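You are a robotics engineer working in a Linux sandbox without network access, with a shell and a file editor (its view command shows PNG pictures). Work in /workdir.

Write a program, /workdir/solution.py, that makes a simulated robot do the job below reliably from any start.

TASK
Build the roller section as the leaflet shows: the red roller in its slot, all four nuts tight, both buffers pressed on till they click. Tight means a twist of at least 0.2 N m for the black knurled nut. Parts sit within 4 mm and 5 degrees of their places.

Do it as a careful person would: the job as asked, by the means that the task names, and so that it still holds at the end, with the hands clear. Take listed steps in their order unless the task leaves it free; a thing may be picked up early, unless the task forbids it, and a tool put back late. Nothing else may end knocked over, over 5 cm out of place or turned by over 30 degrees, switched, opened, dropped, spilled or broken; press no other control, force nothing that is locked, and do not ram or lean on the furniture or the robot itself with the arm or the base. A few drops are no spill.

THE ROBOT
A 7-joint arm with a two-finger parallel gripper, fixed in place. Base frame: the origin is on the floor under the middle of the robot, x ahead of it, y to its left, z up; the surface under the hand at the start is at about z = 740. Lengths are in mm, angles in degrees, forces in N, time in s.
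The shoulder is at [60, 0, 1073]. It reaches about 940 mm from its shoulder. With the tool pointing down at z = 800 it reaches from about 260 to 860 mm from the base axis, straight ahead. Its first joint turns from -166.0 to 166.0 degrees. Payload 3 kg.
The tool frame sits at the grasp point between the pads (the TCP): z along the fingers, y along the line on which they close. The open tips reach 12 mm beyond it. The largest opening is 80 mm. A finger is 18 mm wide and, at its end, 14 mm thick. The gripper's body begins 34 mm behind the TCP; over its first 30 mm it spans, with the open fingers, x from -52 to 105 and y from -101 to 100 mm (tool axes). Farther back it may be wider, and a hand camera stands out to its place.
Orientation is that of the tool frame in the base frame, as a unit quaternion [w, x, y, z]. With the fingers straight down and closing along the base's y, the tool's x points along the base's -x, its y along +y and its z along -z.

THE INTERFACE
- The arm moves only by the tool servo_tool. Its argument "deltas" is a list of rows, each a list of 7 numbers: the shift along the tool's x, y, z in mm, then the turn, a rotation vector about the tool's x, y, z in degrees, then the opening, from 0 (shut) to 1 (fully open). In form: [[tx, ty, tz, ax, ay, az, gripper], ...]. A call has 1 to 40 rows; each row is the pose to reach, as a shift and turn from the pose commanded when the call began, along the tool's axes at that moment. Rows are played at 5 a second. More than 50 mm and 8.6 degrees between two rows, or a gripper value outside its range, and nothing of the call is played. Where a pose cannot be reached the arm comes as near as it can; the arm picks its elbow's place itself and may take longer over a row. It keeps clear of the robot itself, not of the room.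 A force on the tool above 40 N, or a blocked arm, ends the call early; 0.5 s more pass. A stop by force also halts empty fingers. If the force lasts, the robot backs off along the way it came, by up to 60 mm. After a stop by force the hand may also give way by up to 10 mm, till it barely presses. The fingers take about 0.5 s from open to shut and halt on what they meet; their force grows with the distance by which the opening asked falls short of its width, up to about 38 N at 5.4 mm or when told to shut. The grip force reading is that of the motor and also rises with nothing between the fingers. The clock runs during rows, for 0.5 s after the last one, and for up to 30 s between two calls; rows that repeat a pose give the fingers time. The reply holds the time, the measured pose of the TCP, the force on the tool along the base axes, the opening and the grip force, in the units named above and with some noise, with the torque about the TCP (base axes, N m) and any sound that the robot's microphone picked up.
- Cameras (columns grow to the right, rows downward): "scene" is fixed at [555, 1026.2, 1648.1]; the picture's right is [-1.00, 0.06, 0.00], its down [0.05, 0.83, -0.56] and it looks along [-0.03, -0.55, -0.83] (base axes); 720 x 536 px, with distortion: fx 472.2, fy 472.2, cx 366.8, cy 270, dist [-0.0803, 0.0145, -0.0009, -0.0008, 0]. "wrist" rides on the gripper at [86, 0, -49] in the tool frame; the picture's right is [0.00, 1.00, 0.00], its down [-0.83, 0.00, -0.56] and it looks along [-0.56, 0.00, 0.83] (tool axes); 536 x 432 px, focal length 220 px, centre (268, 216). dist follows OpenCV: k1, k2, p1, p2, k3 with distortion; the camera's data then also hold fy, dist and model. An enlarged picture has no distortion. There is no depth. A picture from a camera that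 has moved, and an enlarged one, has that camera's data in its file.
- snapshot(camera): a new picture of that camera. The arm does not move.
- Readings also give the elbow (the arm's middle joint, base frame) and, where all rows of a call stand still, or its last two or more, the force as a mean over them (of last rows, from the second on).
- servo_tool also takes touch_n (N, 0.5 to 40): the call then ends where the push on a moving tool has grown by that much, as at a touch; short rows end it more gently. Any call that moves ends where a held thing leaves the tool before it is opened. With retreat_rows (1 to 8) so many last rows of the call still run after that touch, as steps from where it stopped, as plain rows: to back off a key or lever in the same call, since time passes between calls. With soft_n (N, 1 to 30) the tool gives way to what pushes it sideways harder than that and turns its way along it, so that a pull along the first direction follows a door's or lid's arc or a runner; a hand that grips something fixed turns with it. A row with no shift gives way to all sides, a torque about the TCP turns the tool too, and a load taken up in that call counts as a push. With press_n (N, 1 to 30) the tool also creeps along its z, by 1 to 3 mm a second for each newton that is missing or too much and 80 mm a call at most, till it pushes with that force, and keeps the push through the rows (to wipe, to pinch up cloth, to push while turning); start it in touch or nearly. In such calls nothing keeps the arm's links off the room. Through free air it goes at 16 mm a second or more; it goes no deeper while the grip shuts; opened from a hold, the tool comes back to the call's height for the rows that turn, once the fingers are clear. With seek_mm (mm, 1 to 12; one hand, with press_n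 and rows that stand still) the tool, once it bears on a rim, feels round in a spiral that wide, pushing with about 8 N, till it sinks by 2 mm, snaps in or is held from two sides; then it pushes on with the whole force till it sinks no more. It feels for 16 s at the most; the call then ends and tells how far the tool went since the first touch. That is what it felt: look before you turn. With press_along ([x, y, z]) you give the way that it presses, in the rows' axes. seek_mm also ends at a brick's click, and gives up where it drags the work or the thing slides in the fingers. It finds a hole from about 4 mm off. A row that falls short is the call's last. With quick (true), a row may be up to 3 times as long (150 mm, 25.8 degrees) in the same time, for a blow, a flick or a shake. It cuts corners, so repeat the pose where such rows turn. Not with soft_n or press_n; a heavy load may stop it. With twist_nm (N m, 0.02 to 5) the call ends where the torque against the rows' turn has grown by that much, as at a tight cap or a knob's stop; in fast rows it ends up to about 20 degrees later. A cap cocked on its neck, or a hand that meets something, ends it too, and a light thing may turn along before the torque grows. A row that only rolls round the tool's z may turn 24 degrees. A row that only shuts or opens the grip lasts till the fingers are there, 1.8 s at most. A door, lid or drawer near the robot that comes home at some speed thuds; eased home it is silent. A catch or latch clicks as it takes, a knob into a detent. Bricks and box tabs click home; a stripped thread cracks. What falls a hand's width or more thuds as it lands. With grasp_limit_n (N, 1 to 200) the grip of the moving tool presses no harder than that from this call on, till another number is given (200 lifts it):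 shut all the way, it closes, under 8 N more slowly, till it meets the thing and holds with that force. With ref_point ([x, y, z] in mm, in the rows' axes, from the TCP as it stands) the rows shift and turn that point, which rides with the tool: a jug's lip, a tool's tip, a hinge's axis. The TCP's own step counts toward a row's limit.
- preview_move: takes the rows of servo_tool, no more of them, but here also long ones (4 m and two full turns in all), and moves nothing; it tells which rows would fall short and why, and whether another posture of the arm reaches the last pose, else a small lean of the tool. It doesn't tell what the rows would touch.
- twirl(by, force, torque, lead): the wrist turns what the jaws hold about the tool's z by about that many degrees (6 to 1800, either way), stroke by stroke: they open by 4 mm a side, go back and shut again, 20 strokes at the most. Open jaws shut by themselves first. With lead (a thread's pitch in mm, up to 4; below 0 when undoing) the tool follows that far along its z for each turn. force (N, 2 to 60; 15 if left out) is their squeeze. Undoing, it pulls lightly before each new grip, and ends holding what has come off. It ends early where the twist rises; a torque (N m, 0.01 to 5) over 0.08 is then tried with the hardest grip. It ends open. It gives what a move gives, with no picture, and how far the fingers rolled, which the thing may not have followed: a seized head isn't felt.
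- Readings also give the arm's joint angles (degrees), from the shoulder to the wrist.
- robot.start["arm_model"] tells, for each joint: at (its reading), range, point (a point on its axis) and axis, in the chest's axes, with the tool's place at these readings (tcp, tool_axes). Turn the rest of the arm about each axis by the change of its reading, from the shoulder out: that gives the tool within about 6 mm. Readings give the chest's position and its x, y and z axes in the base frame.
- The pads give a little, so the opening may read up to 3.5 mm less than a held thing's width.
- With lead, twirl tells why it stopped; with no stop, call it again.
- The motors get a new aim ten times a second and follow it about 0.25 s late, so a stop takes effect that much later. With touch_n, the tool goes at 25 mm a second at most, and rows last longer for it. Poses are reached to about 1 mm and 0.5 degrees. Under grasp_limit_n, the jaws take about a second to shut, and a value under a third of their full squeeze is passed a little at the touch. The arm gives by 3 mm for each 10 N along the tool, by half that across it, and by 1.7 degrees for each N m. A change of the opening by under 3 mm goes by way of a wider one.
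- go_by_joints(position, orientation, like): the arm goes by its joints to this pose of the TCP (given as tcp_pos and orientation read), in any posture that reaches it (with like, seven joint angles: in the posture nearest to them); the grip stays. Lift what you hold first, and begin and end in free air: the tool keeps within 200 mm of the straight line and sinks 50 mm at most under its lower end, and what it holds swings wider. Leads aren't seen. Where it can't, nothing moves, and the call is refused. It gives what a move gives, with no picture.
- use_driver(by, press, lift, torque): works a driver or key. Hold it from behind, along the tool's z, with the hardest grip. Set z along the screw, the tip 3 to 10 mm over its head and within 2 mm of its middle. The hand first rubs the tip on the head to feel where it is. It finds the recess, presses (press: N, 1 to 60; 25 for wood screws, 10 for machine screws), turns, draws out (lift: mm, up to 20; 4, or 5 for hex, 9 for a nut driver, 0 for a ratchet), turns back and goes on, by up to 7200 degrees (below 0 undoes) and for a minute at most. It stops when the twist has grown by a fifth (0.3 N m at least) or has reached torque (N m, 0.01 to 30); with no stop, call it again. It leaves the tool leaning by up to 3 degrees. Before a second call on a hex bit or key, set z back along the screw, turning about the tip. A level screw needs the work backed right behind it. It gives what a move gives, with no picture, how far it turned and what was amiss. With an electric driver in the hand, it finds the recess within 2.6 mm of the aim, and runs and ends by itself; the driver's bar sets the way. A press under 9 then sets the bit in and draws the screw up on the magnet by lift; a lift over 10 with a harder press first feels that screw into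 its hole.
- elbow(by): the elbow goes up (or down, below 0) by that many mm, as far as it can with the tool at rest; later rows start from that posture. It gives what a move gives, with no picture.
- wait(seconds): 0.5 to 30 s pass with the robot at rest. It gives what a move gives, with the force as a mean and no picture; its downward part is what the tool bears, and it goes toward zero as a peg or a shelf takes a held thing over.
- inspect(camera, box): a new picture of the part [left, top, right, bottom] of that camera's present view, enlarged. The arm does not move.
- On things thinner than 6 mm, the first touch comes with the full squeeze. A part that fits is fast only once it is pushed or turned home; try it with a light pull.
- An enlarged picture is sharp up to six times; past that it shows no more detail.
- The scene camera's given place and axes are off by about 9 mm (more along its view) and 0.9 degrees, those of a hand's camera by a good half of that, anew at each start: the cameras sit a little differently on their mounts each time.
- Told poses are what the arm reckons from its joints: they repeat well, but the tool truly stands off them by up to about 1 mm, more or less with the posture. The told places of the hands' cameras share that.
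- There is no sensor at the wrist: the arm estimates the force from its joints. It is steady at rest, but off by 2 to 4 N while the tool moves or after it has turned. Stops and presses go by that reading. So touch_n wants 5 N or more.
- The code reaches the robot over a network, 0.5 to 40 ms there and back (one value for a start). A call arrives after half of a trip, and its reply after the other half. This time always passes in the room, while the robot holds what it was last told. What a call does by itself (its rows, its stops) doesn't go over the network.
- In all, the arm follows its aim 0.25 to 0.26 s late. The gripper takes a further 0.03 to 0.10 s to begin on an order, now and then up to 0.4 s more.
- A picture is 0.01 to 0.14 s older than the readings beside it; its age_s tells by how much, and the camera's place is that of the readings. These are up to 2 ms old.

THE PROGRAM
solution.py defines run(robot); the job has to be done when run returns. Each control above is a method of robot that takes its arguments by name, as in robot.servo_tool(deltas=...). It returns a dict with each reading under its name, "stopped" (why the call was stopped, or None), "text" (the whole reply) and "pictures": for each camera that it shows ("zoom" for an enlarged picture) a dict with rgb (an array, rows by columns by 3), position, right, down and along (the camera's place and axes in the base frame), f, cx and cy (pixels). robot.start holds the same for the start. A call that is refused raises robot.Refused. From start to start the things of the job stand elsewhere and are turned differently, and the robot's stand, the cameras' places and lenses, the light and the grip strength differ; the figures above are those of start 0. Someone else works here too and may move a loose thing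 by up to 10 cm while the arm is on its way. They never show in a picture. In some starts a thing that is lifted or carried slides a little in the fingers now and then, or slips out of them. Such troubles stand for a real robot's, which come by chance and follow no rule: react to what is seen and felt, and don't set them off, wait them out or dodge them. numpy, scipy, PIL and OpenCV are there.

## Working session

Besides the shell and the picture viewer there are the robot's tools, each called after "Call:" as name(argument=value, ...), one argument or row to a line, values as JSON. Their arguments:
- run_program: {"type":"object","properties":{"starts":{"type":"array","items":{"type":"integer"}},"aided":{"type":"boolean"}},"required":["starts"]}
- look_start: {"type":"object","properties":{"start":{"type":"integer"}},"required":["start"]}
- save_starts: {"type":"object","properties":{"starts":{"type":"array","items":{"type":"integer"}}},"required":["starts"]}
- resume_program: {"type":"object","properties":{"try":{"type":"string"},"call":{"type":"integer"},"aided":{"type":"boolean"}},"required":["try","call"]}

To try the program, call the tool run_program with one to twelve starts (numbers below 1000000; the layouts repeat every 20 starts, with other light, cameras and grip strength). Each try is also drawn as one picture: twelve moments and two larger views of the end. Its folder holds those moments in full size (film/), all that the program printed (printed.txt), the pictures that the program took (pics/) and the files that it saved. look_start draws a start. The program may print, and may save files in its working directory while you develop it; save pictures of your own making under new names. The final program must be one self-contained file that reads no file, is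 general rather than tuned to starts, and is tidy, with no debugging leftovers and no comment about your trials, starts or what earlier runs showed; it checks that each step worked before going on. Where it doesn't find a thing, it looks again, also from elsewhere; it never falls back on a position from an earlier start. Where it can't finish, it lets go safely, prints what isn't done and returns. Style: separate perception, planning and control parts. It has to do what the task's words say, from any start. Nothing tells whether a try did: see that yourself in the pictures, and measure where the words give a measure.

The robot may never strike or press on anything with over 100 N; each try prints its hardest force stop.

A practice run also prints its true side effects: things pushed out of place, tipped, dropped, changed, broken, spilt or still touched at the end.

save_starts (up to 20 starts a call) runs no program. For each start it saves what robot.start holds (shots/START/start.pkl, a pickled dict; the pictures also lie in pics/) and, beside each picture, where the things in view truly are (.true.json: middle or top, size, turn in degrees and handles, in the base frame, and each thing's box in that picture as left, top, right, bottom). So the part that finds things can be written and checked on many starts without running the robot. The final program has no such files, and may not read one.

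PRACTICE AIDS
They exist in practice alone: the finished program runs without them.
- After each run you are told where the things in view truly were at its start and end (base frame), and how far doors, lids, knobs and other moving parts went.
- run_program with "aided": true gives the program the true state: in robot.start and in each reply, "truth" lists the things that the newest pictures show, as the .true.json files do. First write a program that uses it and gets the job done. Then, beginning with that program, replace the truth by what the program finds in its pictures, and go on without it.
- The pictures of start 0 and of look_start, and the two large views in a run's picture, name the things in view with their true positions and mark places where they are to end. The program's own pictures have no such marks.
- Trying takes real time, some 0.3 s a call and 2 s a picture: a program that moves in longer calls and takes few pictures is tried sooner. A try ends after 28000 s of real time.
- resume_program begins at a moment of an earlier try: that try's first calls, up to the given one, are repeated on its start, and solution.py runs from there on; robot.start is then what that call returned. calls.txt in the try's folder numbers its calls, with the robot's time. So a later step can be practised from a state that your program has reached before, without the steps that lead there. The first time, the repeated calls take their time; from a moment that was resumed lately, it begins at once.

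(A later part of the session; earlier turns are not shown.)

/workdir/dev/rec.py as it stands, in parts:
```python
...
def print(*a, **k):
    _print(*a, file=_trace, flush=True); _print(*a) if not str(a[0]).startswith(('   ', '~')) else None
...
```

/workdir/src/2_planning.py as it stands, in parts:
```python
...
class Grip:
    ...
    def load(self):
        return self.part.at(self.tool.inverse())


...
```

```bash
cd /workdir && grep -l "" runs/*/trace.txt | wc -l; grep -h -i -E "above 40|force on the tool|force limit" runs/0[4-9]*/trace.txt | cut -c1-330 | head -30; grep -n "~ == tighten" runs/079_start306/trace.txt
```

```text
164
   #52 servo n=13 {'touch_n': 7} p=[207.0, 547.7, 762.1] F=[1.1, -0.4, 0.3] M=0.02 w=25.2 q3=-14 q7=-39 t=1156.9 ["stopped in row 13: the force on the tool changed by as much as was asked; the commanded pose now lies on the row's line, as far along as the tool got"]
   #76 servo n=13 {'touch_n': 7} p=[212.3, 547.0, 757.3] F=[-0.1, 0.3, 2.2] M=0.08 w=24.9 q3=-20 q7=-50 t=1196.1 ["stopped in row 11: the force on the tool changed by as much as was asked; the commanded pose now lies on the row's line, as far along as the tool got"]
   #97 servo n=11 {'touch_n': 6} p=[395.7, 538.1, 820.9] F=[-0.4, 2.4, 0.4] M=0.11 w=24.9 q3=-7 q7=-83 t=1228.8 ["stopped in row 11: the force on the tool changed by as much as was asked; the commanded pose now lies on the row's line, as far along as the tool got"]
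   #217 servo n=14 {'touch_n': 12} p=[395.3, 576.3, 842.8] F=[-0.2, -1.6, -0.3] M=0.11 w=0.0 q3=-4 q7=-92 t=1433.4 ['heard: snap', "stopped in row 14: the force on the tool changed by as much as was asked; the commanded pose now lies on the row's line, as far along as the tool got"]
   #88 servo n=9 {'touch_n': 7} p=[559.7, 439.0, 801.0] F=[-0.9, 0.8, -0.4] M=-0.01 w=72.8 q3=-8 q7=-98 t=158.3 ["stopped in row 9: the force on the tool changed by as much as was asked; the commanded pose now lies on the row's line, as far along as the tool got"]
   #406 servo n=11 {'touch_n': 6} p=[458.9, 601.3, 820.7] F=[-0.3, 0.8, -0.3] M=-0.08 w=25.2 q3=-6 q7=-52 t=630.9 ["stopped in row 11: the force on the tool changed by as much as was asked; the commanded pose now lies on the row's line, as far along as the tool got"]
   #279 servo n=11 {'touch_n': 6} p=[720.7, 339.9, 821.7] F=[1.2, 0.2, 0.6] M=0.22 w=25.2 q3=1 q7=-98 t=460.4 ["stopped in row 11: the force on the tool changed by as much as was asked; the commanded pose now lies on the row's line, as far along as the tool got"]
   #453 servo n=11 {'touch_n': 6} p=[658.5, 274.6, 820.1] F=[0.6, -1.4, -0.4] M=0.0 w=25.5 q3=2 q7=-80 t=770.4 ["stopped in row 11: the force on the tool changed by as much as was asked; the commanded pose now lies on the row's line, as far along as the tool got"]
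   #555 servo n=11 {'touch_n': 6} p=[395.6, 537.5, 821.3] F=[-0.2, 2.0, -0.1] M=0.2 w=25.5 q3=16 q7=-66 t=930.9 ["stopped in row 11: the force on the tool changed by as much as was asked; the commanded pose now lies on the row's line, as far along as the tool got"]
   #386 servo n=11 {'touch_n': 6} p=[749.3, 99.6, 821.2] F=[0.5, 0.8, 1.1] M=0.14 w=24.6 q3=-8 q7=-79 t=627.3 ["stopped in row 10: the force on the tool changed by as much as was asked; the commanded pose now lies on the row's line, as far along as the tool got"]
   #487 servo n=11 {'touch_n': 6} p=[659.9, -270.7, 820.2] F=[1.0, -0.6, -0.9] M=0.02 w=24.7 q3=-14 q7=-109 t=792.0 ["stopped in row 11: the force on the tool changed by as much as was asked; the commanded pose now lies on the row's line, as far along as the tool got"]
   #589 servo n=11 {'touch_n': 6} p=[660.8, 100.0, 821.0] F=[-0.6, -0.4, 2.9] M=0.07 w=25.2 q3=2 q7=-119 t=949.2 ["stopped in row 11: the force on the tool changed by as much as was asked; the commanded pose now lies on the row's line, as far along as the tool got"]
   #107 servo n=10 {'touch_n': 7} p=[604.0, 393.2, 801.4] F=[0.5, 2.1, -0.6] M=0.0 w=73.1 q3=-13 q7=-107 t=192.8 ["stopped in row 9: the force on the tool changed by as much as was asked; the commanded pose now lies on the row's line, as far along as the tool got"]
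   #286 servo n=11 {'touch_n': 6} p=[721.6, 339.1, 820.8] F=[0.1, -0.8, 1.7] M=0.07 w=25.5 q3=-15 q7=-56 t=445.4 ["stopped in row 11: the force on the tool changed by as much as was asked; the commanded pose now lies on the row's line, as far along as the tool got"]
   #385 servo n=11 {'touch_n': 6} p=[459.0, 601.7, 821.0] F=[1.5, 0.6, 2.6] M=0.01 w=24.9 q3=9 q7=-75 t=606.6 ["stopped in row 10: the force on the tool changed by as much as was asked; the commanded pose now lies on the row's line, as far along as the tool got"]
   #477 servo n=11 {'touch_n': 6} p=[658.3, 275.1, 821.3] F=[-0.3, -1.2, 2.0] M=0.01 w=25.5 q3=1 q7=-81 t=768.8 ["stopped in row 10: the force on the tool changed by as much as was asked; the commanded pose now lies on the row's line, as far along as the tool got"]
   #576 servo n=11 {'touch_n': 6} p=[395.7, 537.9, 824.8] F=[1.8, 0.1, 1.5] M=0.14 w=25.2 q3=12 q7=-71 t=923.0 ["stopped in row 9: the force on the tool changed by as much as was asked; the commanded pose now lies on the row's line, as far along as the tool got"]
   #525 servo n=11 {'touch_n': 6} p=[658.5, 275.7, 820.5] F=[1.7, 0.8, -0.3] M=-0.09 w=25.1 q3=-16 q7=-91 t=850.1 ["stopped in row 11: the force on the tool changed by as much as was asked; the commanded pose now lies on the row's line, as far along as the tool got"]
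   #627 servo n=11 {'touch_n': 6} p=[396.0, 537.7, 821.7] F=[0.3, 0.0, -1.1] M=-0.01 w=25.0 q3=-7 q7=-83 t=1011.7 ["stopped in row 11: the force on the tool changed by as much as was asked; the commanded pose now lies on the row's line, as far along as the tool got"]
   #555 servo n=11 {'touch_n': 6} p=[656.3, 275.6, 820.2] F=[-0.1, 0.8, -0.1] M=0.01 w=24.9 q3=-14 q7=17 t=824.2 ["stopped in row 11: the force on the tool changed by as much as was asked; the commanded pose now lies on the row's line, as far along as the tool got"]
   #783 servo n=14 {'touch_n': 12} p=[393.1, 575.0, 842.1] F=[0.2, -0.5, 1.9] M=0.1 w=0.0 q3=11 q7=-84 t=1201.8 ['heard: snap', "stopped in row 12: the force on the tool changed by as much as was asked; the commanded pose now lies on the row's line, as far along as the tool got"]
   #282 servo n=11 {'touch_n': 6} p=[750.8, -271.8, 822.1] F=[-4.0, -2.0, -0.4] M=-0.06 w=25.1 q3=-10 q7=-117 t=443.2 ["stopped in row 10: the force on the tool changed by as much as was asked; the commanded pose now lies on the row's line, as far along as the tool got"]
   #376 servo n=11 {'touch_n': 6} p=[751.1, 100.7, 823.8] F=[-0.4, -0.4, 0.6] M=0.01 w=24.8 q3=-1 q7=-68 t=601.2 ["stopped in row 11: the force on the tool changed by as much as was asked; the commanded pose now lies on the row's line, as far along as the tool got"]
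   #474 servo n=11 {'touch_n': 6} p=[661.5, -273.2, 822.0] F=[-1.5, -1.1, 3.5] M=0.06 w=24.6 q3=12 q7=-142 t=770.8 ["stopped in row 10: the force on the tool changed by as much as was asked; the commanded pose now lies on the row's line, as far along as the tool got"]
   #558 servo n=11 {'touch_n': 6} p=[661.0, 99.8, 824.4] F=[2.7, 0.0, -1.7] M=-0.13 w=25.3 q3=16 q7=-72 t=912.9 ["stopped in row 10: the force on the tool changed by as much as was asked; the commanded pose now lies on the row's line, as far along as the tool got"]
   #698 servo n=14 {'touch_n': 12} p=[687.2, 128.0, 843.0] F=[1.9, -0.9, 2.2] M=-0.02 w=0.0 q3=10 q7=-85 t=1137.6 ['heard: snap', "stopped in row 13: the force on the tool changed by as much as was asked; the commanded pose now lies on the row's line, as far along as the tool got"]
   #275 servo n=11 {'touch_n': 6} p=[721.0, 340.4, 821.9] F=[-0.9, 0.5, 0.0] M=0.01 w=24.4 q3=-18 q7=-92 t=445.9 ["stopped in row 11: the force on the tool changed by as much as was asked; the commanded pose now lies on the row's line, as far along as the tool got"]
   #381 servo n=11 {'touch_n': 6} p=[459.6, 600.8, 821.3] F=[0.6, 0.4, 1.1] M=-0.12 w=24.4 q3=-5 q7=-98 t=604.1 ["stopped in row 10: the force on the tool changed by as much as was asked; the commanded pose now lies on the row's line, as far along as the tool got"]
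   #330 servo n=11 {'touch_n': 6} p=[721.8, 337.7, 820.6] F=[0.8, -0.5, -0.6] M=0.1 w=25.2 q3=-17 q7=-57 t=555.8 ["stopped in row 11: the force on the tool changed by as much as was asked; the commanded pose now lies on the row's line, as far along as the tool got"]
   #426 servo n=11 {'touch_n': 6} p=[459.2, 600.8, 820.3] F=[-0.6, -0.3, 3.6] M=0.02 w=25.2 q3=-5 q7=-82 t=707.1 ["stopped in row 11: the force on the tool changed by as much as was asked; the commanded pose now lies on the row's line, as far along as the tool got"]
328:~ == tighten nut 1 real 338
493:~ == tighten nut 2 real 536
613:~ == tighten nut 3 real 741
731:~ == tighten nut 4 real 919
```

```bash
cd /workdir && sed -n 328,385p runs/079_start306/trace.txt | cut -c1-170; grep -h "stopped" runs/0[3-9]*/trace.txt | grep -v "as much as was asked" | grep -v "left the tool" | cut -c1-300 | tail -12
```

```text
~ == tighten nut 1 real 338
   #281 servo n=8  p=[722.0, 339.1, 863.6] F=[0.0, -0.6, 0.0] M=0.08 w=34.5 q3=-3 q7=-151 t=447.3 
~ locate nut (array([-0.05,  0.07,  3.6 ]), array([-0.93, -0.58,  0.  ]), np.float64(0.99))
   #283 servo n=7  p=[722.0, 339.2, 832.7] F=[-0.9, -0.1, 0.1] M=0.04 w=31.7 q3=-3 q7=-151 t=449.3 ['mean force: [-0.54, -0.41, 0.33]']
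   #284 servo n=8 {'touch_n': 7} p=[722.0, 339.2, 819.5] F=[0.9, -1.6, 1.1] M=0.02 w=31.7 q3=-2 q7=-151 t=451.4 
   #285 servo n=3 {'grasp_limit_n': 30} p=[721.9, 338.7, 819.5] F=[0.6, 0.0, 3.9] M=-0.09 w=24.6 q3=-2 q7=-151 t=452.5 ['mean force: [0.29, -0.11, 3.7]']
   #286 servo n=7 {'twist_nm': 1.0} p=[722.4, 338.7, 818.9] F=[-1.7, 2.2, -1.4] M=0.23 w=24.6 q3=-30 q7=2 t=454.5 
   #287 servo n=12  p=[722.6, 338.4, 818.4] F=[0.1, -1.0, -1.7] M=0.1 w=31.7 q3=-4 q7=-152 t=457.6 
   #288 servo n=3 {'grasp_limit_n': 30} p=[722.5, 338.7, 818.5] F=[2.4, -3.2, -2.6] M=0.2 w=25.3 q3=-4 q7=-152 t=458.8 ['mean force: [2.01, -2.7, -2.41]']
   #289 servo n=7 {'twist_nm': 1.0} p=[721.9, 338.5, 818.2] F=[-0.7, 0.9, 1.8] M=-0.14 w=25.3 q3=-31 q7=2 t=460.8 
   #290 servo n=12  p=[722.1, 339.0, 817.8] F=[-1.7, -0.2, 2.3] M=-0.08 w=32.3 q3=-4 q7=-152 t=463.9 
   #291 servo n=3 {'grasp_limit_n': 30} p=[722.1, 338.6, 817.9] F=[-1.5, -0.4, 2.0] M=-0.02 w=25.1 q3=-4 q7=-152 t=465.0 ['mean force: [-1.47, -0.5, 2.2]']
   #292 servo n=7 {'twist_nm': 1.0} p=[722.4, 338.6, 817.2] F=[0.6, 3.2, 0.1] M=0.09 w=25.1 q3=-31 q7=2 t=466.9 
   #293 servo n=12  p=[721.9, 338.6, 817.2] F=[1.2, 0.3, -0.3] M=-0.13 w=31.9 q3=-3 q7=-152 t=470.0 
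   #294 servo n=3 {'grasp_limit_n': 30} p=[721.7, 338.5, 817.2] F=[0.8, -0.6, 0.1] M=-0.13 w=25.3 q3=-3 q7=-152 t=471.2 ['mean force: [0.99, -0.24, -0.09]']
   #295 servo n=7 {'twist_nm': 1.0} p=[722.4, 338.6, 816.8] F=[-2.0, 2.3, -0.6] M=0.21 w=25.3 q3=-32 q7=2 t=473.1 
   #296 servo n=12  p=[722.0, 339.1, 816.7] F=[-0.5, 0.0, -1.0] M=0.01 w=32.1 q3=-5 q7=-153 t=476.2 
   #297 servo n=3 {'grasp_limit_n': 30} p=[722.0, 338.6, 816.8] F=[-0.7, 0.6, 1.9] M=0.02 w=24.9 q3=-6 q7=-153 t=477.3 ['mean force: [-1.01, 0.23, 1.48]']
   #298 servo n=7 {'twist_nm': 1.0} p=[722.2, 338.6, 816.3] F=[-0.5, 0.6, 0.7] M=-0.01 w=24.9 q3=-33 q7=1 t=479.2 
   #299 servo n=12  p=[721.6, 338.5, 816.1] F=[1.0, -0.7, -0.3] M=0.12 w=31.9 q3=-5 q7=-152 t=482.5 
   #300 servo n=3 {'grasp_limit_n': 30} p=[721.7, 338.7, 816.3] F=[0.8, -1.0, -0.3] M=-0.04 w=25.1 q3=-5 q7=-152 t=483.9 ['mean force: [0.52, -0.95, -0.2]']
   #301 servo n=7 {'twist_nm': 1.0} p=[722.6, 338.7, 816.0] F=[-1.4, 1.9, -0.8] M=0.28 w=25.1 q3=-32 q7=2 t=485.8 
   #302 servo n=12  p=[722.0, 339.0, 815.7] F=[-0.4, 0.3, 0.2] M=0.06 w=31.9 q3=-5 q7=-152 t=488.7 
   #303 servo n=3 {'grasp_limit_n': 30} p=[722.0, 338.6, 815.8] F=[-0.8, -0.2, 2.0] M=0.09 w=25.3 q3=-5 q7=-152 t=489.8 ['mean force: [-0.91, -0.44, 1.58]']
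   #304 servo n=7 {'twist_nm': 1.0} p=[722.4, 338.6, 815.3] F=[-1.6, 1.3, 0.1] M=-0.03 w=25.3 q3=-34 q7=1 t=491.7 
   #305 servo n=12  p=[722.3, 338.8, 815.6] F=[0.2, -0.1, 0.5] M=0.0 w=32.1 q3=-6 q7=-153 t=494.9 
   #306 servo n=3 {'grasp_limit_n': 30} p=[722.2, 338.6, 815.4] F=[-0.7, -0.6, 3.4] M=-0.08 w=24.6 q3=-6 q7=-153 t=496.0 ['mean force: [-0.85, -0.83, 3.11]']
   #307 servo n=7 {'twist_nm': 1.0} p=[722.0, 338.5, 814.8] F=[-3.5, 3.5, 2.0] M=0.14 w=24.6 q3=-33 q7=1 t=497.9 
   #308 servo n=12  p=[722.2, 338.9, 814.5] F=[0.9, -0.4, 0.9] M=0.09 w=31.7 q3=-7 q7=-154 t=501.0 
   #309 servo n=3 {'grasp_limit_n': 30} p=[722.2, 338.5, 814.0] F=[0.3, -0.8, -0.1] M=0.11 w=25.5 q3=-7 q7=-154 t=502.1 ['mean force: [0.35, -0.83, -0.11]']
   #310 servo n=7 {'twist_nm': 1.0} p=[722.0, 338.6, 813.3] F=[-1.8, 2.3, -0.6] M=0.03 w=25.5 q3=-34 q7=1 t=504.0 
   #311 servo n=12  p=[722.1, 338.8, 813.6] F=[-0.2, 0.2, 0.0] M=0.03 w=31.5 q3=-7 q7=-154 t=507.1 
   #312 servo n=3 {'grasp_limit_n': 30} p=[722.0, 338.6, 813.5] F=[0.7, -1.8, 0.5] M=-0.16 w=25.1 q3=-7 q7=-154 t=508.3 ['mean force: [0.6, -1.59, 0.4]']
   #313 servo n=7 {'twist_nm': 1.0} p=[722.0, 338.6, 812.9] F=[-1.5, 1.2, -1.0] M=0.14 w=25.1 q3=-35 q7=1 t=510.2 
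   #314 servo n=12  p=[722.1, 338.8, 812.9] F=[-0.2, -0.7, -0.1] M=0.14 w=31.9 q3=-7 q7=-154 t=513.3 
   #315 servo n=3 {'grasp_limit_n': 30} p=[722.0, 338.6, 812.9] F=[0.0, -3.6, 0.9] M=0.09 w=25.5 q3=-7 q7=-153 t=514.4 ['mean force: [-0.14, -2.74, 0.52]']
   #316 servo n=7 {'twist_nm': 1.0} p=[722.2, 338.6, 812.4] F=[0.7, -0.4, -1.5] M=-0.03 w=25.5 q3=-35 q7=0 t=516.3 
   #317 servo n=12  p=[722.1, 338.9, 813.3] F=[-0.6, 0.6, -0.2] M=-0.04 w=32.6 q3=-7 q7=-154 t=519.5 
   #318 servo n=3 {'grasp_limit_n': 30} p=[722.0, 338.7, 813.4] F=[0.1, -1.8, 1.6] M=-0.11 w=24.9 q3=-7 q7=-154 t=520.6 ['mean force: [-0.08, -1.68, 1.57]']
   #319 servo n=7 {'twist_nm': 1.0} p=[722.2, 338.8, 812.9] F=[1.5, 0.2, -1.6] M=0.06 w=24.9 q3=-35 q7=0 t=522.6 
   #320 servo n=12  p=[721.6, 339.4, 812.5] F=[0.7, 0.4, -0.4] M=0.16 w=31.9 q3=-8 q7=-154 t=525.7 
   #321 servo n=3 {'grasp_limit_n': 30} p=[721.8, 338.5, 812.7] F=[0.6, -0.4, 1.5] M=0.02 w=25.1 q3=-8 q7=-154 t=526.8 ['mean force: [0.1, -0.66, 1.12]']
   #322 servo n=7 {'twist_nm': 1.0} p=[722.5, 338.7, 812.2] F=[-0.4, -0.2, 3.0] M=0.5 w=24.9 q3=-36 q7=-0 t=528.7 
   #323 servo n=12  p=[722.5, 338.9, 811.6] F=[1.5, 1.1, 0.3] M=0.13 w=31.9 q3=-9 q7=-154 t=531.9 
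   #324 servo n=3 {'grasp_limit_n': 30} p=[722.4, 338.6, 811.8] F=[1.0, -0.2, 2.5] M=-0.05 w=25.3 q3=-9 q7=-154 t=533.0 ['mean force: [0.79, -0.12, 1.94]']
   #325 servo n=7 {'twist_nm': 1.0} p=[722.5, 338.6, 812.0] F=[-2.7, -1.4, 3.4] M=0.18 w=24.9 q3=-36 q7=-0 t=535.7 
   #326 servo n=12  p=[721.9, 339.0, 810.6] F=[-1.2, -1.8, 1.0] M=0.03 w=31.9 q3=-9 q7=-155 t=538.8 
   #327 servo n=3 {'grasp_limit_n': 30} p=[721.8, 338.6, 810.5] F=[0.5, -0.6, 0.5] M=0.04 w=25.5 q3=-9 q7=-155 t=540.9 ['mean force: [-0.73, -1.22, 0.67]']
   #328 servo n=1  p=[721.6, 338.6, 810.6] F=[-0.7, -3.5, -1.2] M=0.51 w=25.5 q3=-10 q7=-152 t=541.6 
   #329 servo n=1  p=[721.5, 338.7, 810.7] F=[-2.5, -1.3, 0.6] M=0.32 w=25.5 q3=-10 q7=-150 t=542.3 
   #330 servo n=1  p=[721.5, 338.7, 810.8] F=[-2.1, -1.2, -0.9] M=0.25 w=25.5 q3=-11 q7=-147 t=543.0 
   #331 servo n=1  p=[721.5, 338.7, 810.9] F=[-3.0, -0.6, 0.9] M=0.03 w=25.3 q3=-11 q7=-144 t=543.8 
   #332 servo n=1  p=[721.6, 338.7, 811.0] F=[-0.8, -0.4, -0.2] M=0.21 w=25.1 q3=-12 q7=-141 t=544.5 
   #333 servo n=1  p=[721.6, 338.7, 811.1] F=[-3.0, -0.5, -0.3] M=0.22 w=25.1 q3=-12 q7=-138 t=545.2 
   #334 servo n=1  p=[721.7, 338.7, 811.4] F=[-2.0, -2.3, -0.5] M=0.3 w=25.1 q3=-12 q7=-136 t=545.9 
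   #335 servo n=1  p=[721.7, 338.8, 811.4] F=[-2.4, -1.3, -0.3] M=0.3 w=25.1 q3=-13 q7=-133 t=546.6 
   #336 servo n=1  p=[721.6, 338.8, 811.5] F=[-2.0, -2.4, -1.1] M=0.26 w=25.3 q3=-13 q7=-130 t=547.3 
   #337 servo n=1  p=[721.7, 338.8, 811.8] F=[-2.5, -0.1, -2.0] M=0.18 w=25.3 q3=-14 q7=-127 t=548.1 
   #570 servo n=8 {'press_n': 8, 'press_along': [0.026869251179392702, 0.0014141711147048798, 0.9996379561926992], 'seek_mm': 4} p=[659.7, 100.7, 819.7] F=[-0.7, 0.2, 0.3] M=0.11 w=25.2 q3=1 q7=-82 t=957.7 ['mean force: [-1.31, -0.18, 7.74]', 'the tool went since the first touch: [-0.8, 0.4, -2.6]',
   #276 servo n=8 {'press_n': 8, 'press_along': [0.02034077189391456, 0.0014072232127865418, 0.9997921147526566], 'seek_mm': 4} p=[723.8, 338.0, 821.2] F=[3.5, 0.7, -0.1] M=-0.02 w=25.1 q3=-8 q7=-143 t=452.9 ['mean force: [1.2, -1.46, 7.65]', 'the tool went since the first touch: [0.0, 0.0, 0.0]', '
   #702 servo n=8 {'press_n': 8, 'press_along': [-0.011991364457683746, -0.002047891461752528, 0.9999260039217925], 'seek_mm': 4} p=[394.3, 575.6, 826.2] F=[-0.5, -0.8, 2.1] M=0.0 w=22.8 q3=12 q7=-113 t=1127.4 ['mean force: [-1.75, -2.02, 4.33]', 'the tool went since the first touch: [0.0, -0.3, -0.
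   #760 servo n=8 {'press_n': 8, 'press_along': [-0.019997980203999392, 1.9997980203999394e-05, 0.9998000201979598], 'seek_mm': 4} p=[395.1, 575.1, 826.4] F=[-1.9, -1.6, 1.6] M=0.08 w=23.1 q3=7 q7=-115 t=1260.2 ['mean force: [-1.51, -2.59, 4.71]', 'the tool went since the first touch: [0.4, -0.3, -0
   #25 servo n=12  p=[393.6, 446.0, 798.3] F=[1.0, 0.9, -4.8] M=-0.24 w=24.8 q3=-35 q7=-90 t=1038.3 ['the forearm leant on something, up to 10 N', 'stops so far: 1', 'stopped in row 7: the arm was blocked; the commanded pose is now the measured one']
nut 3: a move was stopped: stopped in row 7: the arm was blocked; the commanded pose is now the measured one
   #343 servo n=8  p=[532.5, 469.1, 814.3] F=[-0.3, -0.2, -1.7] M=-0.01 w=80.1 q3=-10 q7=-97 t=672.8 ['stops so far: 1, the hardest at 40 N', 'stopped in row 5: the force on the tool passed its limit at 40 N (the readings are from after the stop); the commanded pose is now the measured one']
bar 2: a move was stopped: stopped in row 5: the force on the tool passed its limit at 40 N (the readings are from after the stop); the commanded pose is now the measured one
   #349 servo n=8  p=[523.2, 478.7, 814.6] F=[0.0, 0.4, 0.8] M=0.09 w=80.1 q3=-9 q7=-96 t=685.5 ['stops so far: 2, the hardest at 40 N', 'stopped in row 4: the force on the tool passed its limit at 40 N (the readings are from after the stop); the commanded pose is now the measured one']
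bar 2: a move was stopped: stopped in row 4: the force on the tool passed its limit at 40 N (the readings are from after the stop); the commanded pose is now the measured one
    raise Trouble(f'a move was stopped: {self.stopped}')
<run_path>.Trouble: a move was stopped: stopped in row 4: the force on the tool passed its limit at 40 N (the readings are from after the stop); the commanded pose is now the measured one
```

```bash
cd /workdir && cat build.sh; f=$(ls shots/*/pics/*scene.true.json | head -1); python3 -c "
import json,sys
d=json.load(open('$f')); print(type(d)); print(json.dumps(d)[:700])"; grep -n "^class Seat" -A22 src/2_planning.py; grep -n "^def plan_seats" -A22 src/2_planning.py; grep -n "^KINDS\|= Kind(" src/*.py | cut -c1-200
```

```text
#!/bin/sh
# ./build.sh [extra dev files...]
cd /workdir && cat src/[0-9]*.py "$@" > solution.py && python3 -c "import ast;ast.parse(open('solution.py').read())" && wc -l solution.py
<class 'dict'>
{"time_s": 0.0, "things": [{"name": "grey drum roller", "centre": [695.0, 90.0, 770.0], "size": [48.0, 104.0, 48.0], "yaw": 135.0, "tilt": 0, "foot_top_z": [746.0, 794.0], "box": [273, 147, 304, 176]}, {"name": "grey drum roller", "centre": [599.0, 186.0, 770.0], "size": [48.0, 104.0, 48.0], "yaw": 135.0, "tilt": 0, "foot_top_z": [746.0, 794.0], "box": [310, 173, 341, 202]}, {"name": "grey drum roller", "centre": [827.0, 170.0, 770.0], "size": [48.0, 104.0, 48.0], "yaw": 135.0, "tilt": 0, "foot_top_z": [746.0, 794.0], "box": [218, 171, 251, 201]}, {"name": "red brake roller", "centre": [647.0, 138.0, 770.0], "size": [48.0, 104.0, 48.0], "yaw": 135.0, "tilt": 0, "foot_top_z": [746.0, 794.0], 
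227:class Seat:
228-    """Where a part is set down, how far above that it first meets the frame, and how far it then travels on."""
229-
230-    def __init__(self, name, kind, pose, entry, travel=0):
231-        self.name, self.kind, self.pose, self.entry = name, kind, pose, entry
232-        self.part = Part(kind, pose.shifted(-Z * travel), 1.0)
233-
234-    def holds(self, part):
235-        """Whether the part, as it was seen, is in this place."""
236-        off = np.linalg.norm(part.corners()[:, None] - self.part.corners(), axis=2).min(axis=1).max()
237-        return part.seen > 0.8 * self.kind.proof and off < 3.5
238-
239-
240-def plan_seats(world, red_slot):
241-    """The leaflet's steps in order. The rollers go in from the buffers' end, and the bar farther from the
242-    leaflet goes on first."""
243-    frame = world.frame
244-    sides = (-1, 1) if frame.local(world.leaflet.p)[1] > 0 else (1, -1)
245-    nut_z = RAIL_TOP + 2 * BAR.half[2] + NUT.half[2] + NUT_TRAVEL
246-    rollers = [(RED_ROLLER if k == red_slot else GREY_ROLLER, (x, 0, AXLE_Z)) for k, x in enumerate(SLOTS)]
247-    bars = [(BAR, (0, side * RAIL_Y, RAIL_TOP + BAR.half[2])) for side in sides]
248-    nuts = [(NUT, (x, side * RAIL_Y, nut_z)) for side in sides for x in (-STUD_X, STUD_X)]
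249-    buffers = [(BUFFER, (PIN_X, side * PIN_Y, BLOCK_TOP + BUFFER.half[2])) for side in sides]
240:def plan_seats(world, red_slot):
241-    """The leaflet's steps in order. The rollers go in from the buffers' end, and the bar farther from the
242-    leaflet goes on first."""
243-    frame = world.frame
244-    sides = (-1, 1) if frame.local(world.leaflet.p)[1] > 0 else (1, -1)
245-    nut_z = RAIL_TOP + 2 * BAR.half[2] + NUT.half[2] + NUT_TRAVEL
246-    rollers = [(RED_ROLLER if k == red_slot else GREY_ROLLER, (x, 0, AXLE_Z)) for k, x in enumerate(SLOTS)]
247-    bars = [(BAR, (0, side * RAIL_Y, RAIL_TOP + BAR.half[2])) for side in sides]
248-    nuts = [(NUT, (x, side * RAIL_Y, nut_z)) for side in sides for x in (-STUD_X, STUD_X)]
249-    buffers = [(BUFFER, (PIN_X, side * PIN_Y, BLOCK_TOP + BUFFER.half[2])) for side in sides]
250-    groups = (('roller', rollers[::-1], 29), ('bar', bars, STUD_TOP - RAIL_TOP),
251-              ('nut', nuts, 4.5), ('buffer', buffers, PIN_TOP - BLOCK_TOP))
252-    return [Seat(f'{name} {number}', kind, frame @ Pose(place), entry, NUT_TRAVEL * (kind is NUT))
253-            for name, places, entry in groups for number, (kind, place) in enumerate(places, 1)]
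254-
255-
256-class Hold:
257-    """A way to grip a part: the tool's pose in the part's axes, the width between the pads, and its cost.
258-
259-    The plain hold comes down the part's z with the pads closing along its y. It may be moved along x, and turned
260-    as a whole. pitch tips it about the line of closing, and lean sideways, which the closing pads then undo."""
261-
262-    def __init__(self, width, rise, along=0, pitch=0, lean=0, cost=0, turned=(0, 0, 0)):
src/0_geometry.py:217:GREY_ROLLER = Kind('grey roller', 4, (24, 37, 24), 1, Face('grey', DRUM, 2), 0.45, 0.65)
src/0_geometry.py:218:RED_ROLLER = Kind('red roller', 1, (24, 37, 24), 1, Face('red', DRUM, 2), 0.45, 0.8)
src/0_geometry.py:219:BAR = Kind('keeper bar', 2, (200, 8, 4), None, Face('blue', slab((-200, -8, -4), (200, 8, 4)), 3), 0.55, 0.7)
src/0_geometry.py:220:NUT = Kind('nut', 4, (13, 13, 5.5), 2, Face('black', lathe([(12.6, -5.5), (12.6, 5.5)]), 1, 0.35), 0.55, 0.85)
src/0_geometry.py:221:BUFFER = Kind('buffer', 2, (12, 12, 20), 2, Face('yellow', lathe([(12, -20), (12, 17), (9, 20)]), 1.5), 0.55, 0.9)
src/0_geometry.py:223:KINDS = (*ROLLERS, BAR, NUT, BUFFER)
```

```bash
cd /workdir && cat src/1_perception.py
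```

```text
# ======================================================================================
# Perception
# ======================================================================================

BENCH_RGB = np.array([0.90, 1.0, 0.88])
# Ranges of lightness, red over blue and green over both, each as (low, high, softness).
COLOURS = {
    'bench': ((0.3, 9, 0.1), (-0.1, 0.13, 0.06), (0.07, 0.2, 0.03)),
    'paper': ((0.55, 9, 0.15), (0.05, 0.27, 0.04), (-0.02, 0.075, 0.03)),
    'steel': ((0.85, 9, 0.7), (-0.3, 0.3, 0.1), (-0.1, 0.09, 0.06)),
    'dark': ((-9, 0.58, 0.25), (-0.4, 0.3, 0.2), (-0.2, 0.12, 0.08)),
    'black': ((-9, 0.48, 0.2), (-0.4, 0.65, 0.2), (-0.2, 0.12, 0.08)),
    'grey': ((0.27, 1.15, 0.14), (-0.25, 0.09, 0.08), (-0.1, 0.06, 0.04)),
    'lit grey': ((0.47, 1.15, 0.2), (-0.25, 0.09, 0.08), (-0.1, 0.06, 0.04)),
    'wood': ((0.3, 9, 0.1), (0.38, 1.0, 0.15), (0.0, 0.22, 0.06)),
    'yellow': ((0.15, 9, 0.1), (0.8, 9, 0.3), (0.27, 9, 0.15)),
    'red': ((0.15, 9, 0.1), (0.55, 9, 0.4), (-9, -0.25, 0.2)),
    'blue': ((0.1, 9, 0.1), (-9, -0.5, 0.4), (-9, 9, 1)),
}


def likeness(colour, rgb):
    """How well balanced pixels fit a colour's name, from 0 to 1."""
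    r, g, b = np.moveaxis(rgb + 0.03, -1, 0)
    fit = 1.0
    for value, (low, high, soft) in zip(((r + g + b) / 3, np.log(r / b), np.log(g * g / (r * b)) / 2), COLOURS[colour]):
        fit = fit * np.clip(np.minimum(value - low, high - value) / soft + 0.5, 0, 1)
    return fit


def told_pose(picture):
    axes = np.column_stack([picture[key] for key in ('right', 'down', 'along')])
    return Pose(picture['position'], Rotation.from_matrix(axes).as_matrix())


class Camera:
    """A camera's gain for each colour, and the correction that takes its told pose to its true one."""

    def __init__(self, name, picture):
        self.name, self.picture, self.on_hand = name, picture, name == 'wrist'
        self.gain, self.correction = None, Pose()
        self.samples, self.mount, self.offset = [], Pose(), np.zeros(3)

    def learn_mount(self, picture, tool):
        """The hand camera's told pose is the tool's with a mount on it, plus a small level offset that is fixed in
        the room."""
        self.samples.append((tool, told_pose(picture)))
        rows = [np.hstack([tool.R, np.eye(3, 2)]) for tool, _ in self.samples] + [0.1 * np.eye(2, 5, 3)]
        places = [told.p - tool.p for tool, told in self.samples] + [np.zeros(2)]
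        solution = np.linalg.lstsq(np.vstack(rows), np.concatenate(places))[0]
        axes = Rotation.from_matrix([tool.R.T @ told.R for tool, told in self.samples]).mean().as_matrix()
        self.mount, self.offset = Pose(solution[:3], axes), np.append(solution[3:], 0)

    def tool_at(self, picture):
        return told_pose(picture).shifted(-self.offset) @ self.mount.inverse()


class View:
    """One picture, with where it was taken from and what of the robot stood in its way."""

    def __init__(self, camera, picture, told, blockers, weight=1.0):
        self.camera, self.told, self.blockers, self.weight = camera, told, blockers, weight
        self.rgb = cv2.GaussianBlur(np.asarray(picture['rgb'], np.float32), (0, 0), 0.7)
        self.size = np.array(self.rgb.shape[1::-1])
        self.focal = np.array([picture['f'], picture.get('fy', picture['f'])])
        self.centre = np.array([picture['cx'], picture['cy']]) - 0.5
        self.dist, self.gain = picture.get('dist'), camera.gain

    pose = property(lambda self: self.told.shifted(-self.camera.offset) @ self.camera.correction)

    def project(self, points):
        q = self.pose.local(points)
        xy = q[..., :2] / np.maximum(q[..., 2:], 1.0)
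        if self.dist is not None:
            k1, k2, p1, p2, k3 = self.dist
            r2 = np.minimum((xy ** 2).sum(axis=-1, keepdims=True), 1.5)
            skew = 2 * (xy @ [p2, p1])[..., None]
            xy = xy * (1 + r2 * (k1 + r2 * (k2 + r2 * k3)) + skew) + r2 * [p2, p1]
        return xy * self.focal + self.centre

    def scale(self, points):
        """Pixels per mm at the points."""
        return self.focal[0] / np.maximum(self.pose.local(points)[..., 2], 1.0)

    def shows(self, points, solids=()):
        pixels, eye = self.project(points), self.pose.p
        shown = ((pixels > 3) & (pixels < self.size - 4)).all(axis=1)
        nearer = points + 4 * unit(eye - points)
        for solid in (*self.blockers, *solids):
            if shown.any():
                shown[shown] = ~solid.hides(eye, nearer[shown], 0.7)
        return shown

    def sample(self, pixels):
        """Balanced colours at a two-dimensional array of pixels."""
        return self.gain * cv2.remap(self.rgb, pixels.astype(np.float32), None, cv2.INTER_LINEAR,
                                     borderMode=cv2.BORDER_REPLICATE)

    def balance(self, bench_points):
        """Sets the gains so that the bench has its usual colour, if enough of it shows."""
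        points = bench_points[self.shows(bench_points)]
        if len(points) < 40:
            return
        self.gain = 1.0
        raw = self.sample(self.project(points)[None])[0] + 1
        green = np.log(raw[:, 1] ** 2 / (raw[:, 0] * raw[:, 2])) / 2
        bench = (green > 0.06) & (green < 0.25) & (raw[:, 1] > 0.95 * raw[:, 0]) & (raw[:, 1] > 90)
        if bench.sum() >= 30 or self.camera.gain is None:
            self.camera.gain = BENCH_RGB / np.median(raw[bench] if bench.sum() >= 30 else raw, axis=0)
        self.gain = self.camera.gain


class Trace:
    """The edges that one view shows near the outlines of a model's convex faces."""

    STEPS = np.arange(-27, 24)

    def __init__(self, view, pose, faces, solids, reach):
        self.view = view
        outlines = [self.outline(pose, face) for face in faces]
        points, normals = (np.vstack(column) for column in zip(*outlines))
        colours = np.repeat([face.colour for face in faces], [len(o[0]) for o in outlines])
        shown = view.shows(pose(points), solids)
        self.points, self.normals, self.shown = points[shown], normals[shown], shown.sum()
        self.share = self.shown / sum(face.rim / face.spacing for face in faces)
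        self.targets, self.scale = view.project(pose(self.points)), view.scale(pose(self.points))
        if self.shown:
            self.search(colours[shown], reach)
        self.noise = np.hypot(0.35, max(faces[0].ragged, 0 if view.camera.on_hand else 0.3) * self.scale)

    def outline(self, pose, face):
        corners = face.corners[self.view.pose.local(pose(face.corners))[:, 2] > 8]
        if len(corners) < 3:
            return np.zeros((0, 3)), np.zeros((0, 2))
        pixels = self.view.project(pose(corners))
        ring = cv2.convexHull(pixels.astype(np.float32), returnPoints=False)[:, 0]
        ring = np.append(ring, ring[0])
        run = np.append(0, np.cumsum(np.linalg.norm(np.diff(corners[ring], axis=0), axis=1)))
        at = np.arange(face.spacing / 2, run[-1], face.spacing)
        points = np.column_stack([np.interp(at, run, corners[ring, k]) for k in range(3)])
        tangents = unit(np.diff(pixels[ring], axis=0))[np.searchsorted(run, at) - 1]
        return points, tangents[:, ::-1] * [1, -1]

    def search(self, colours, reach):
        """Moves each target along its normal to the best edge, and drops those that find none."""
        pitch = np.maximum(max(reach / 20, 0.25) * self.scale, 0.6)
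        lines = self.targets[:, None] + (pitch[:, None] * self.STEPS)[..., None] * self.normals[:, None]
        rgb = self.view.sample(lines)
        own = np.zeros(rgb.shape[:2])
        for colour in set(colours):
            own[colours == colour] = likeness(colour, rgb[colours == colour])
        steps = self.STEPS[7:-3]

        def along(values, shift):
            return values[:, 7 + shift:7 + shift + len(steps)]

        contrast = np.linalg.norm(along(rgb, 1) - along(rgb, -1), axis=2)
        offset = pitch[:, None] * steps / np.maximum(reach * self.scale, 2.5)[:, None]
        inside = np.max([along(own, -2), along(own, -3), 0.4 * along(own, -7)], axis=0)
        outside = np.minimum(along(own, 2), along(own, 3))
        merit = np.sqrt(contrast) * inside * (1 - 0.75 * outside) * np.exp(-offset ** 2) * (abs(offset) <= 1)
        rows, best = np.arange(len(rgb)), merit.argmax(axis=1).clip(3, merit.shape[1] - 4)
        found = (merit[rows, best] > 0.05) & (contrast[rows, best] > 0.05)
        for _ in range(2):
            best = best + np.stack([contrast[rows, best + k] for k in (-1, 0, 1)]).argmax(axis=0) - 1
        before, peak, after = (contrast[rows, best + k] for k in (-1, 0, 1))
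        shift = np.clip((after - before) / np.maximum(4 * peak - 2 * before - 2 * after, 1e-6), -0.5, 0.5)
        self.targets = self.targets + (pitch * (steps[best] + shift))[:, None] * self.normals
        self.points, self.normals, self.targets, self.scale = (
            array[found] for array in (self.points, self.normals, self.targets, self.scale))

    def misfit(self, pose, swell):
        """How far the outline, swollen by so many mm, lies outside the edges, in units of their noise."""
        pixels = ((self.view.project(pose(self.points)) - self.targets) * self.normals).sum(axis=1)
        return (pixels + swell * self.scale) / self.noise


def align(views, faces, place, spread, solids, reaches):
    """Finds the values x, each expected within its spread of zero, for which the faces at place(x) fit
    the edges in the views. Returns that pose and the share of the visible outline that bears it out."""
    spread = np.append(spread, 0.25)
    x = np.zeros(len(spread))
    for reach in reaches:
        pose = place(x[:-1] * spread[:-1])
        traces = [Trace(view, pose, faces, solids(pose), reach) for view in views]

        def misfit(values):
            placed = place(values[:-1] * spread[:-1])
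            return np.concatenate([trace.misfit(placed, values[-1] * spread[-1]) for trace in traces])

        errors = misfit(x)
        slopes = np.column_stack([(misfit(x + 0.01 * axis) - errors) / 0.01 for axis in np.eye(len(x))])
        tolerance = np.concatenate([np.maximum(reach * t.scale / t.noise / 3, 1.5) for t in traces])
        trust = np.concatenate([np.full(len(t.points), t.view.weight * min(1, 40 / max(t.shown, 1))) for t in traces])
        step = np.zeros(len(x))
        for _ in range(6):
            weights = trust / tolerance / (1 + ((errors + slopes @ step) / tolerance) ** 2) ** 2
            step = -np.linalg.solve(slopes.T * weights @ slopes + np.eye(len(x)), slopes.T * weights @ errors + x)
        x += step
        x[-1] = np.clip(x[-1], -1.5, 1.5)
    matched = np.sum(abs(misfit(x)) < 4)
    shown = sum(trace.shown for trace in traces)
    return place(x[:-1] * spread[:-1]), matched / max(shown, 1) * min(1, 4 * sum(t.share for t in traces))


WIDE, NARROW = (12, 8, 5, 3, 2, 1.5), (4, 2.5, 1.5, 1.2)
# How high above the bench a loose part's underside may be: on a holder, hung between the rails, on top of the frame.
LEVELS = (7, 24, 52)


def refit(views, kind, pose, doubt, solids, reaches):
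    """The part of that kind near pose as the views show it. doubt is how far off pose may be: in mm sideways,
    in mm up or down, and in degrees."""
    if not views:
        return Part(kind, pose)
    spread = np.repeat(np.array(doubt, float), (2, 1, 3))
    if kind.round_axis is not None:
        spread[3 + kind.round_axis] = 0

    def place(x):
        return Pose(pose.p + x[:3], pose.R @ turn(x[3:]))

    return Part(kind, *align(views, kind.faces, place, spread, lambda _: solids, reaches))


class Chart:
    """A map of a level rectangle of the bench, on which patterns of colour are sought."""

    def __init__(self, pose, half, cell):
        self.pose, self.half, self.cell = pose, np.array(half), cell
        xs, ys = (np.arange(-h, h + cell / 2, cell) for h in half)
        self.shape, self.points = (len(xs), len(ys)), pose(grid(xs, ys, (0,)))

    def paint(self, views, colour, height, solids=()):
        """How much of the colour the views show at that height: from -1 to 1, and 0 where none sees it."""
        points = self.points + self.pose.z * height
        total, count = np.zeros(self.shape), np.zeros(self.shape)
        for view in views:
            shown = view.shows(points, solids).reshape(self.shape)
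            total += shown * (2 * likeness(colour, view.sample(view.project(points).reshape(*self.shape, 2))) - 1)
            count += shown
        return (total / np.maximum(count, 1)).astype(np.float32)

    def gaps(self, taken):
        """Each cell's distance from the nearest one that is taken."""
        return self.cell * (cv2.distanceTransform((~taken).astype(np.uint8), cv2.DIST_L2, 3) - 0.5)

    def kernel(self, patches, yaw):
        size = int(max(np.hypot(*np.max(np.abs([low, high]), axis=0)) for low, high, _ in patches) / self.cell) + 1
        steps = np.arange(-size, size + 1) * self.cell
        q = (grid(steps, steps, (0,)) @ turn(Z * yaw))[:, :2]
        label = np.full(len(q), -1)
        for index, (low, high, _) in enumerate(patches):
            label[((q >= low) & (q <= high)).all(axis=1)] = index
        kernel = sum(weight * (label == k) / max(np.sum(label == k), 1) for k, (*_, weight) in enumerate(patches))
        return kernel.reshape(len(steps), -1).astype(np.float32)

    def matches(self, views, pattern, yaws, spacing, solids=()):
        """Yields the poses that suit a pattern, best first. Its layers are (colour, height, patches), and a
        patch is (low corner, high corner, weight); later patches cover earlier ones."""
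        layers = [(self.paint(views, colour, height, solids), patches) for colour, height, patches in pattern]
        scores = np.array([sum(cv2.filter2D(paint, -1, self.kernel(patches, yaw), borderType=cv2.BORDER_CONSTANT)
                               for paint, patches in layers).ravel() for yaw in yaws])
        best = scores.max(axis=0) / sum(abs(patch[2]) for _, patches in layers for patch in patches)
        while best.max() > 0.15:
            k = best.argmax()
            pose = Pose(self.points[k], self.pose.R @ turn(Z * yaws[scores[:, k].argmax()]))
            yield pose
            best[(abs(pose.local(self.points)[:, :2]) <= spacing).all(axis=1)] = 0


FRAME_PATTERN = [
    ('bench', 15, [((-265, -110), (265, 110), 1), ((-235, -80), (235, 80), 0)]),
    ('dark', 15, [((-250, -95), (250, 95), -1), ((-220, -66), (220, 66), 0), ((-190, -25), (190, 25), 1)]),
    ('steel', RAIL_TOP, [((-195, -52), (195, -38), 0.5), ((-195, 38), (195, 52), 0.5),
                         ((204, -30), (222, 30), 0.4), ((-222, -30), (-204, 30), -0.4)])]


def leaflet_pattern():
    layers = [('paper', 0, [((-LEAFLET_HALF, -20), (LEAFLET_HALF, -2), -1)])]
    for height in (10, 50, 100):
        y = height * np.tan(np.radians(LEAFLET_LEAN))
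        layers.append(('paper', height, [((-LEAFLET_HALF - 30, y - 6), (LEAFLET_HALF + 30, y + 6), -0.4),
                                         ((-LEAFLET_HALF, y - 6), (LEAFLET_HALF, y + 6), 0.6)]))
    return layers


def spot_frame(view, chart):
    """Roughly where the frame stands, or None. The likeliest places by colour are tried against the edges."""
    matches = itertools.islice(chart.matches([view], FRAME_PATTERN, np.arange(0, 360, 4), (50, 50)), 8)
    fits = [align([view], PLAIN_FRAME, pose.nudged, (15, 15, 4, 0.1, 0.1, 3), frame_solids, (14, 10, 7, 4))
            for pose in matches]
    pose, seen = max(fits, key=lambda fit: fit[1], default=(None, 0))
    return upright((*pose.p[:2], BENCH_Z), heading(pose.x)) if seen > 0.55 else None


def fit_frame(views, faces, frame, spread, camera_spread, reaches):
    """Fits the frame to one camera's views, and with it that camera's correction."""
    camera, correction = views[0].camera, views[0].camera.correction

    def place(x):
        camera.correction = correction.nudged(x[6:])
        return frame.nudged(x[:6])

    return align(views, faces, place, np.concatenate([spread, camera_spread]), frame_solids, reaches)


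def true_up_wrist(views, frame):
    """Fits the frame and the hand camera to each other. Returns the frame's pose and how well it is borne out.
    One cross edge of the frame can pass for the next, and one end for the other, so the fit is begun at several
    places along it and both ways round."""
    camera, correction, fits = views[0].camera, views[0].camera.correction, []
    for by, turned in itertools.product((0, 7, -7), (0, 180)):
        pose, camera.correction = upright((*frame(X * by)[:2], BENCH_Z), heading(frame.x) + turned), correction
        for faces, reaches in ((PLAIN_FRAME, (14, 10, 7, 4, 2.5)), (SLOTTED_FRAME, (2.5, 1.5, 1.5))):
            pose, seen = fit_frame(views, faces, pose, (10, 10, 0.1, 0.05, 0.05, 2), (5, 5, 9, 0.6, 0.6, 0.6), reaches)
        fits.append((pose, seen, camera.correction))
    frame, seen, camera.correction = max(fits, key=lambda fit: fit[1])
    return frame, seen


def aim_scene(view, frame):
    """Corrects the scene camera roughly, so that it sees the frame where the frame is."""
    apparent = spot_frame(view, Chart(frame, (300, 300), 6)) or frame
    view.camera.correction = view.told.inverse() @ frame @ apparent.inverse() @ view.pose


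def true_up_scene(views, frame):
    """Fits the scene camera to the frame: first to its plate, and at last to its upper faces alone."""
    stages = (PLAIN_FRAME[:2], (12, 10, 8, 5)), (PLAIN_FRAME, (5, 3, 2)), (SLOTTED_FRAME[1:], (3, 2, 1.5, 1.5))
    for faces, reaches in stages:
        fit_frame(views, faces, frame, np.zeros(6), (8, 8, 15, 0.8, 0.8, 0.8), reaches)


def find_leaflet(views, chart):
    """The leaflet's stand, from views of its front, or None."""
    for pose in itertools.islice(chart.matches(views, leaflet_pattern(), np.arange(0, 360, 3), (100, 100)), 5):
        pose, seen = align(views, LEAFLET_FACES, pose.nudged, (15, 15, 1, 0.3, 0.1, 3), lambda _: (), (20, 12, 6, 3, 2))
        if seen > 0.55:
            return pose
    return None


def read_red_slot(views, leaflet):
    """The slot in which the leaflet's view from above shows the red roller, or None."""
    chart = Chart(leaflet @ SHEET @ Pose(TOP_VIEW_MIDDLE), TOP_VIEW_HALF, 0.5)
    across = chart.pose.local(chart.points)[:, 0]
    bars, red, buffers = (across[chart.paint(views, colour, 0).ravel() > 0] for colour in ('blue', 'red', 'yellow'))
    if len(bars) < 400 or len(red) < 200 or len(buffers) < 30:
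        return None
    left, right = np.percentile(bars, [0.5, 99.5])
    middle, scale = (left + right) / 2, 2 * (STUD_X - NUT.half[0]) / (right - left)
    along = (np.median(red) - middle) * scale * np.sign(np.median(buffers) - middle)
    slot = int(abs(SLOTS - along).argmin())
    return slot if abs(SLOTS[slot] - along) < 20 else None


def candidates(views, kind, count, chart, world):
    """Yields, for each level and attitude in which a part of the kind can lie, the likeliest few on the chart."""
    screens = leaflet_solids(world.leaflet) + world.assembly()
    colours = ('grey', 'lit grey') if kind is GREY_ROLLER else (kind.faces[0].colour,)
    for tipped, rise, colour in itertools.product((0, 90), LEVELS, colours):
        half = abs(turn(X * tipped) @ kind.half)
        core = np.maximum(half[:2] - 3, 4)
        pattern = [(colour, rise + half[2],
                    [(-half[:2] - 11, half[:2] + 11, -0.7), (-half[:2] - 3, half[:2] + 3, 0), (-core, core, 1)])]
        yaws = [0] if half[0] == half[1] else np.arange(0, 180, 2 if kind is BAR else 15)
        matches = chart.matches(views, pattern, yaws, (2 * half[0] - 8, 2 * half[1] + 2), screens)
        fits = [refit(views, kind, pose @ Pose(Z * (rise + half[2]), turn(X * tipped)), (6, 6, 5), screens, WIDE)
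                for pose in itertools.islice((pose for pose in matches if world.in_range(pose.p)), count)]
        yield [part for part in fits if part.seen > kind.proof and world.has_room_for(part)]


def find_parts(views, kind, count, chart, world):
    """Up to count loose parts of a kind. The usual ways for them to lie are tried first."""
    pool, parts = [], []
    for more in candidates(views, kind, count + 7, chart, world) if count else ():
        pool, parts = sorted(pool + more, key=world.credit, reverse=True), []
        for part in pool:
            if not any(part.overlaps(other, views) for other in parts + world.fitted if other.kind is kind):
                parts.append(part)
        if len(parts) >= count and world.credit(parts[count - 1]) > kind.sure:
            break
    return parts[:count]


def measure(views, part, world):
    """A loose part's pose from close views. If it does not lie as it seemed to, the spot is searched afresh.
    A bar is also tried shifted lengthwise, since the rim of a hole can pass for its end."""
    kind, solids = part.kind, world.solids(without=part)

    def best_fit(guesses):
        turns = {BAR: (0, 90), BUFFER: (0, 180)}.get(kind, (0,))
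        starts = [squared(Part(kind, guess.pose @ Pose(R=turn(X * angle))), 45 if kind is BAR else 10)
                  for guess in guesses for angle in turns]
        fits = [refit(views, kind, start.pose, (5, 5, 4), solids, WIDE)
                for start in starts if kind is not BUFFER or start.pose.z[2] > -0.7]
        return max(fits, key=lambda fit: fit.seen)

    found = best_fit([part])
    if kind is BAR:
        found = best_fit([part, *[found.at(found.pose.shifted(by * found.pose.x)) for by in (0, HOLE_RIM, -HOLE_RIM)]])
    elif found.seen < kind.sure:
        spot = Chart(upright((*part.pose.p[:2], BENCH_Z)), (2.5 * max(kind.half),) * 2, 2)
        others = [other for more in candidates(views, kind, 2, spot, world) for other in more
                  if np.linalg.norm(level(other.pose.p - part.pose.p)) < 30]
        found = best_fit([part, *others])
    return squared(found, 12 if kind is BAR else 4)


def squared(part, within):
    """The part set level, if it is within so many degrees of that; a bar keeps the slope of its length."""
    up = unit(Z - part.pose.x * part.pose.x[2]) if part.kind is BAR else Z
    tip = min((shortest_turn(axis, up) for axis in (*part.pose.R.T, *-part.pose.R.T)), key=np.linalg.norm)
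    return part.at(part.pose.turned(tip)) if np.linalg.norm(tip) <= within else part


class Wood:
    """Where the racks, the rest and the tray are. The thin lath that runs along the rest is lower than they."""

    TOPS = (12.0, 4.5)

    def __init__(self, views, chart, solids):
        wooden = chart.paint(views, 'wood', self.TOPS[0], solids) >= 0.2
        _, patches = cv2.connectedComponents(wooden.astype(np.uint8))
        wooden &= np.bincount(patches.ravel())[patches] >= 12
        broad = cv2.morphologyEx(wooden.astype(np.uint8), cv2.MORPH_OPEN, np.ones((1, 7))) > 0
        self.chart, self.gaps = chart, np.dstack([chart.gaps(broad), chart.gaps(wooden)])

    def distance(self, points):
        q = self.chart.pose.local(points)
        cells = np.clip(np.round((q[:, :2] + self.chart.half) / self.chart.cell), 0, np.array(self.chart.shape) - 1)
        return np.maximum(self.gaps[tuple(cells.astype(int).T)], q[:, 2:] - self.TOPS).min(axis=1)


def open_spots(views, chart, world):
    """A few roomy places on the bare bench that are in front of the leaflet and easy to reach."""
    room = chart.gaps(chart.paint(views, 'bench', 0, world.solids()) < 0.1).ravel()
    room[world.leaflet.local(chart.points)[:, 1] > -55] = 0
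    room[np.linalg.norm(level(chart.points - SHOULDER), axis=1) > 665] = 0
    spots = []
    while room.max() > 40 and len(spots) < 4:
        spots.append(chart.points[room.argmax()])
        room[np.linalg.norm(chart.points - spots[-1], axis=1) < 70] = 0
    return spots
```

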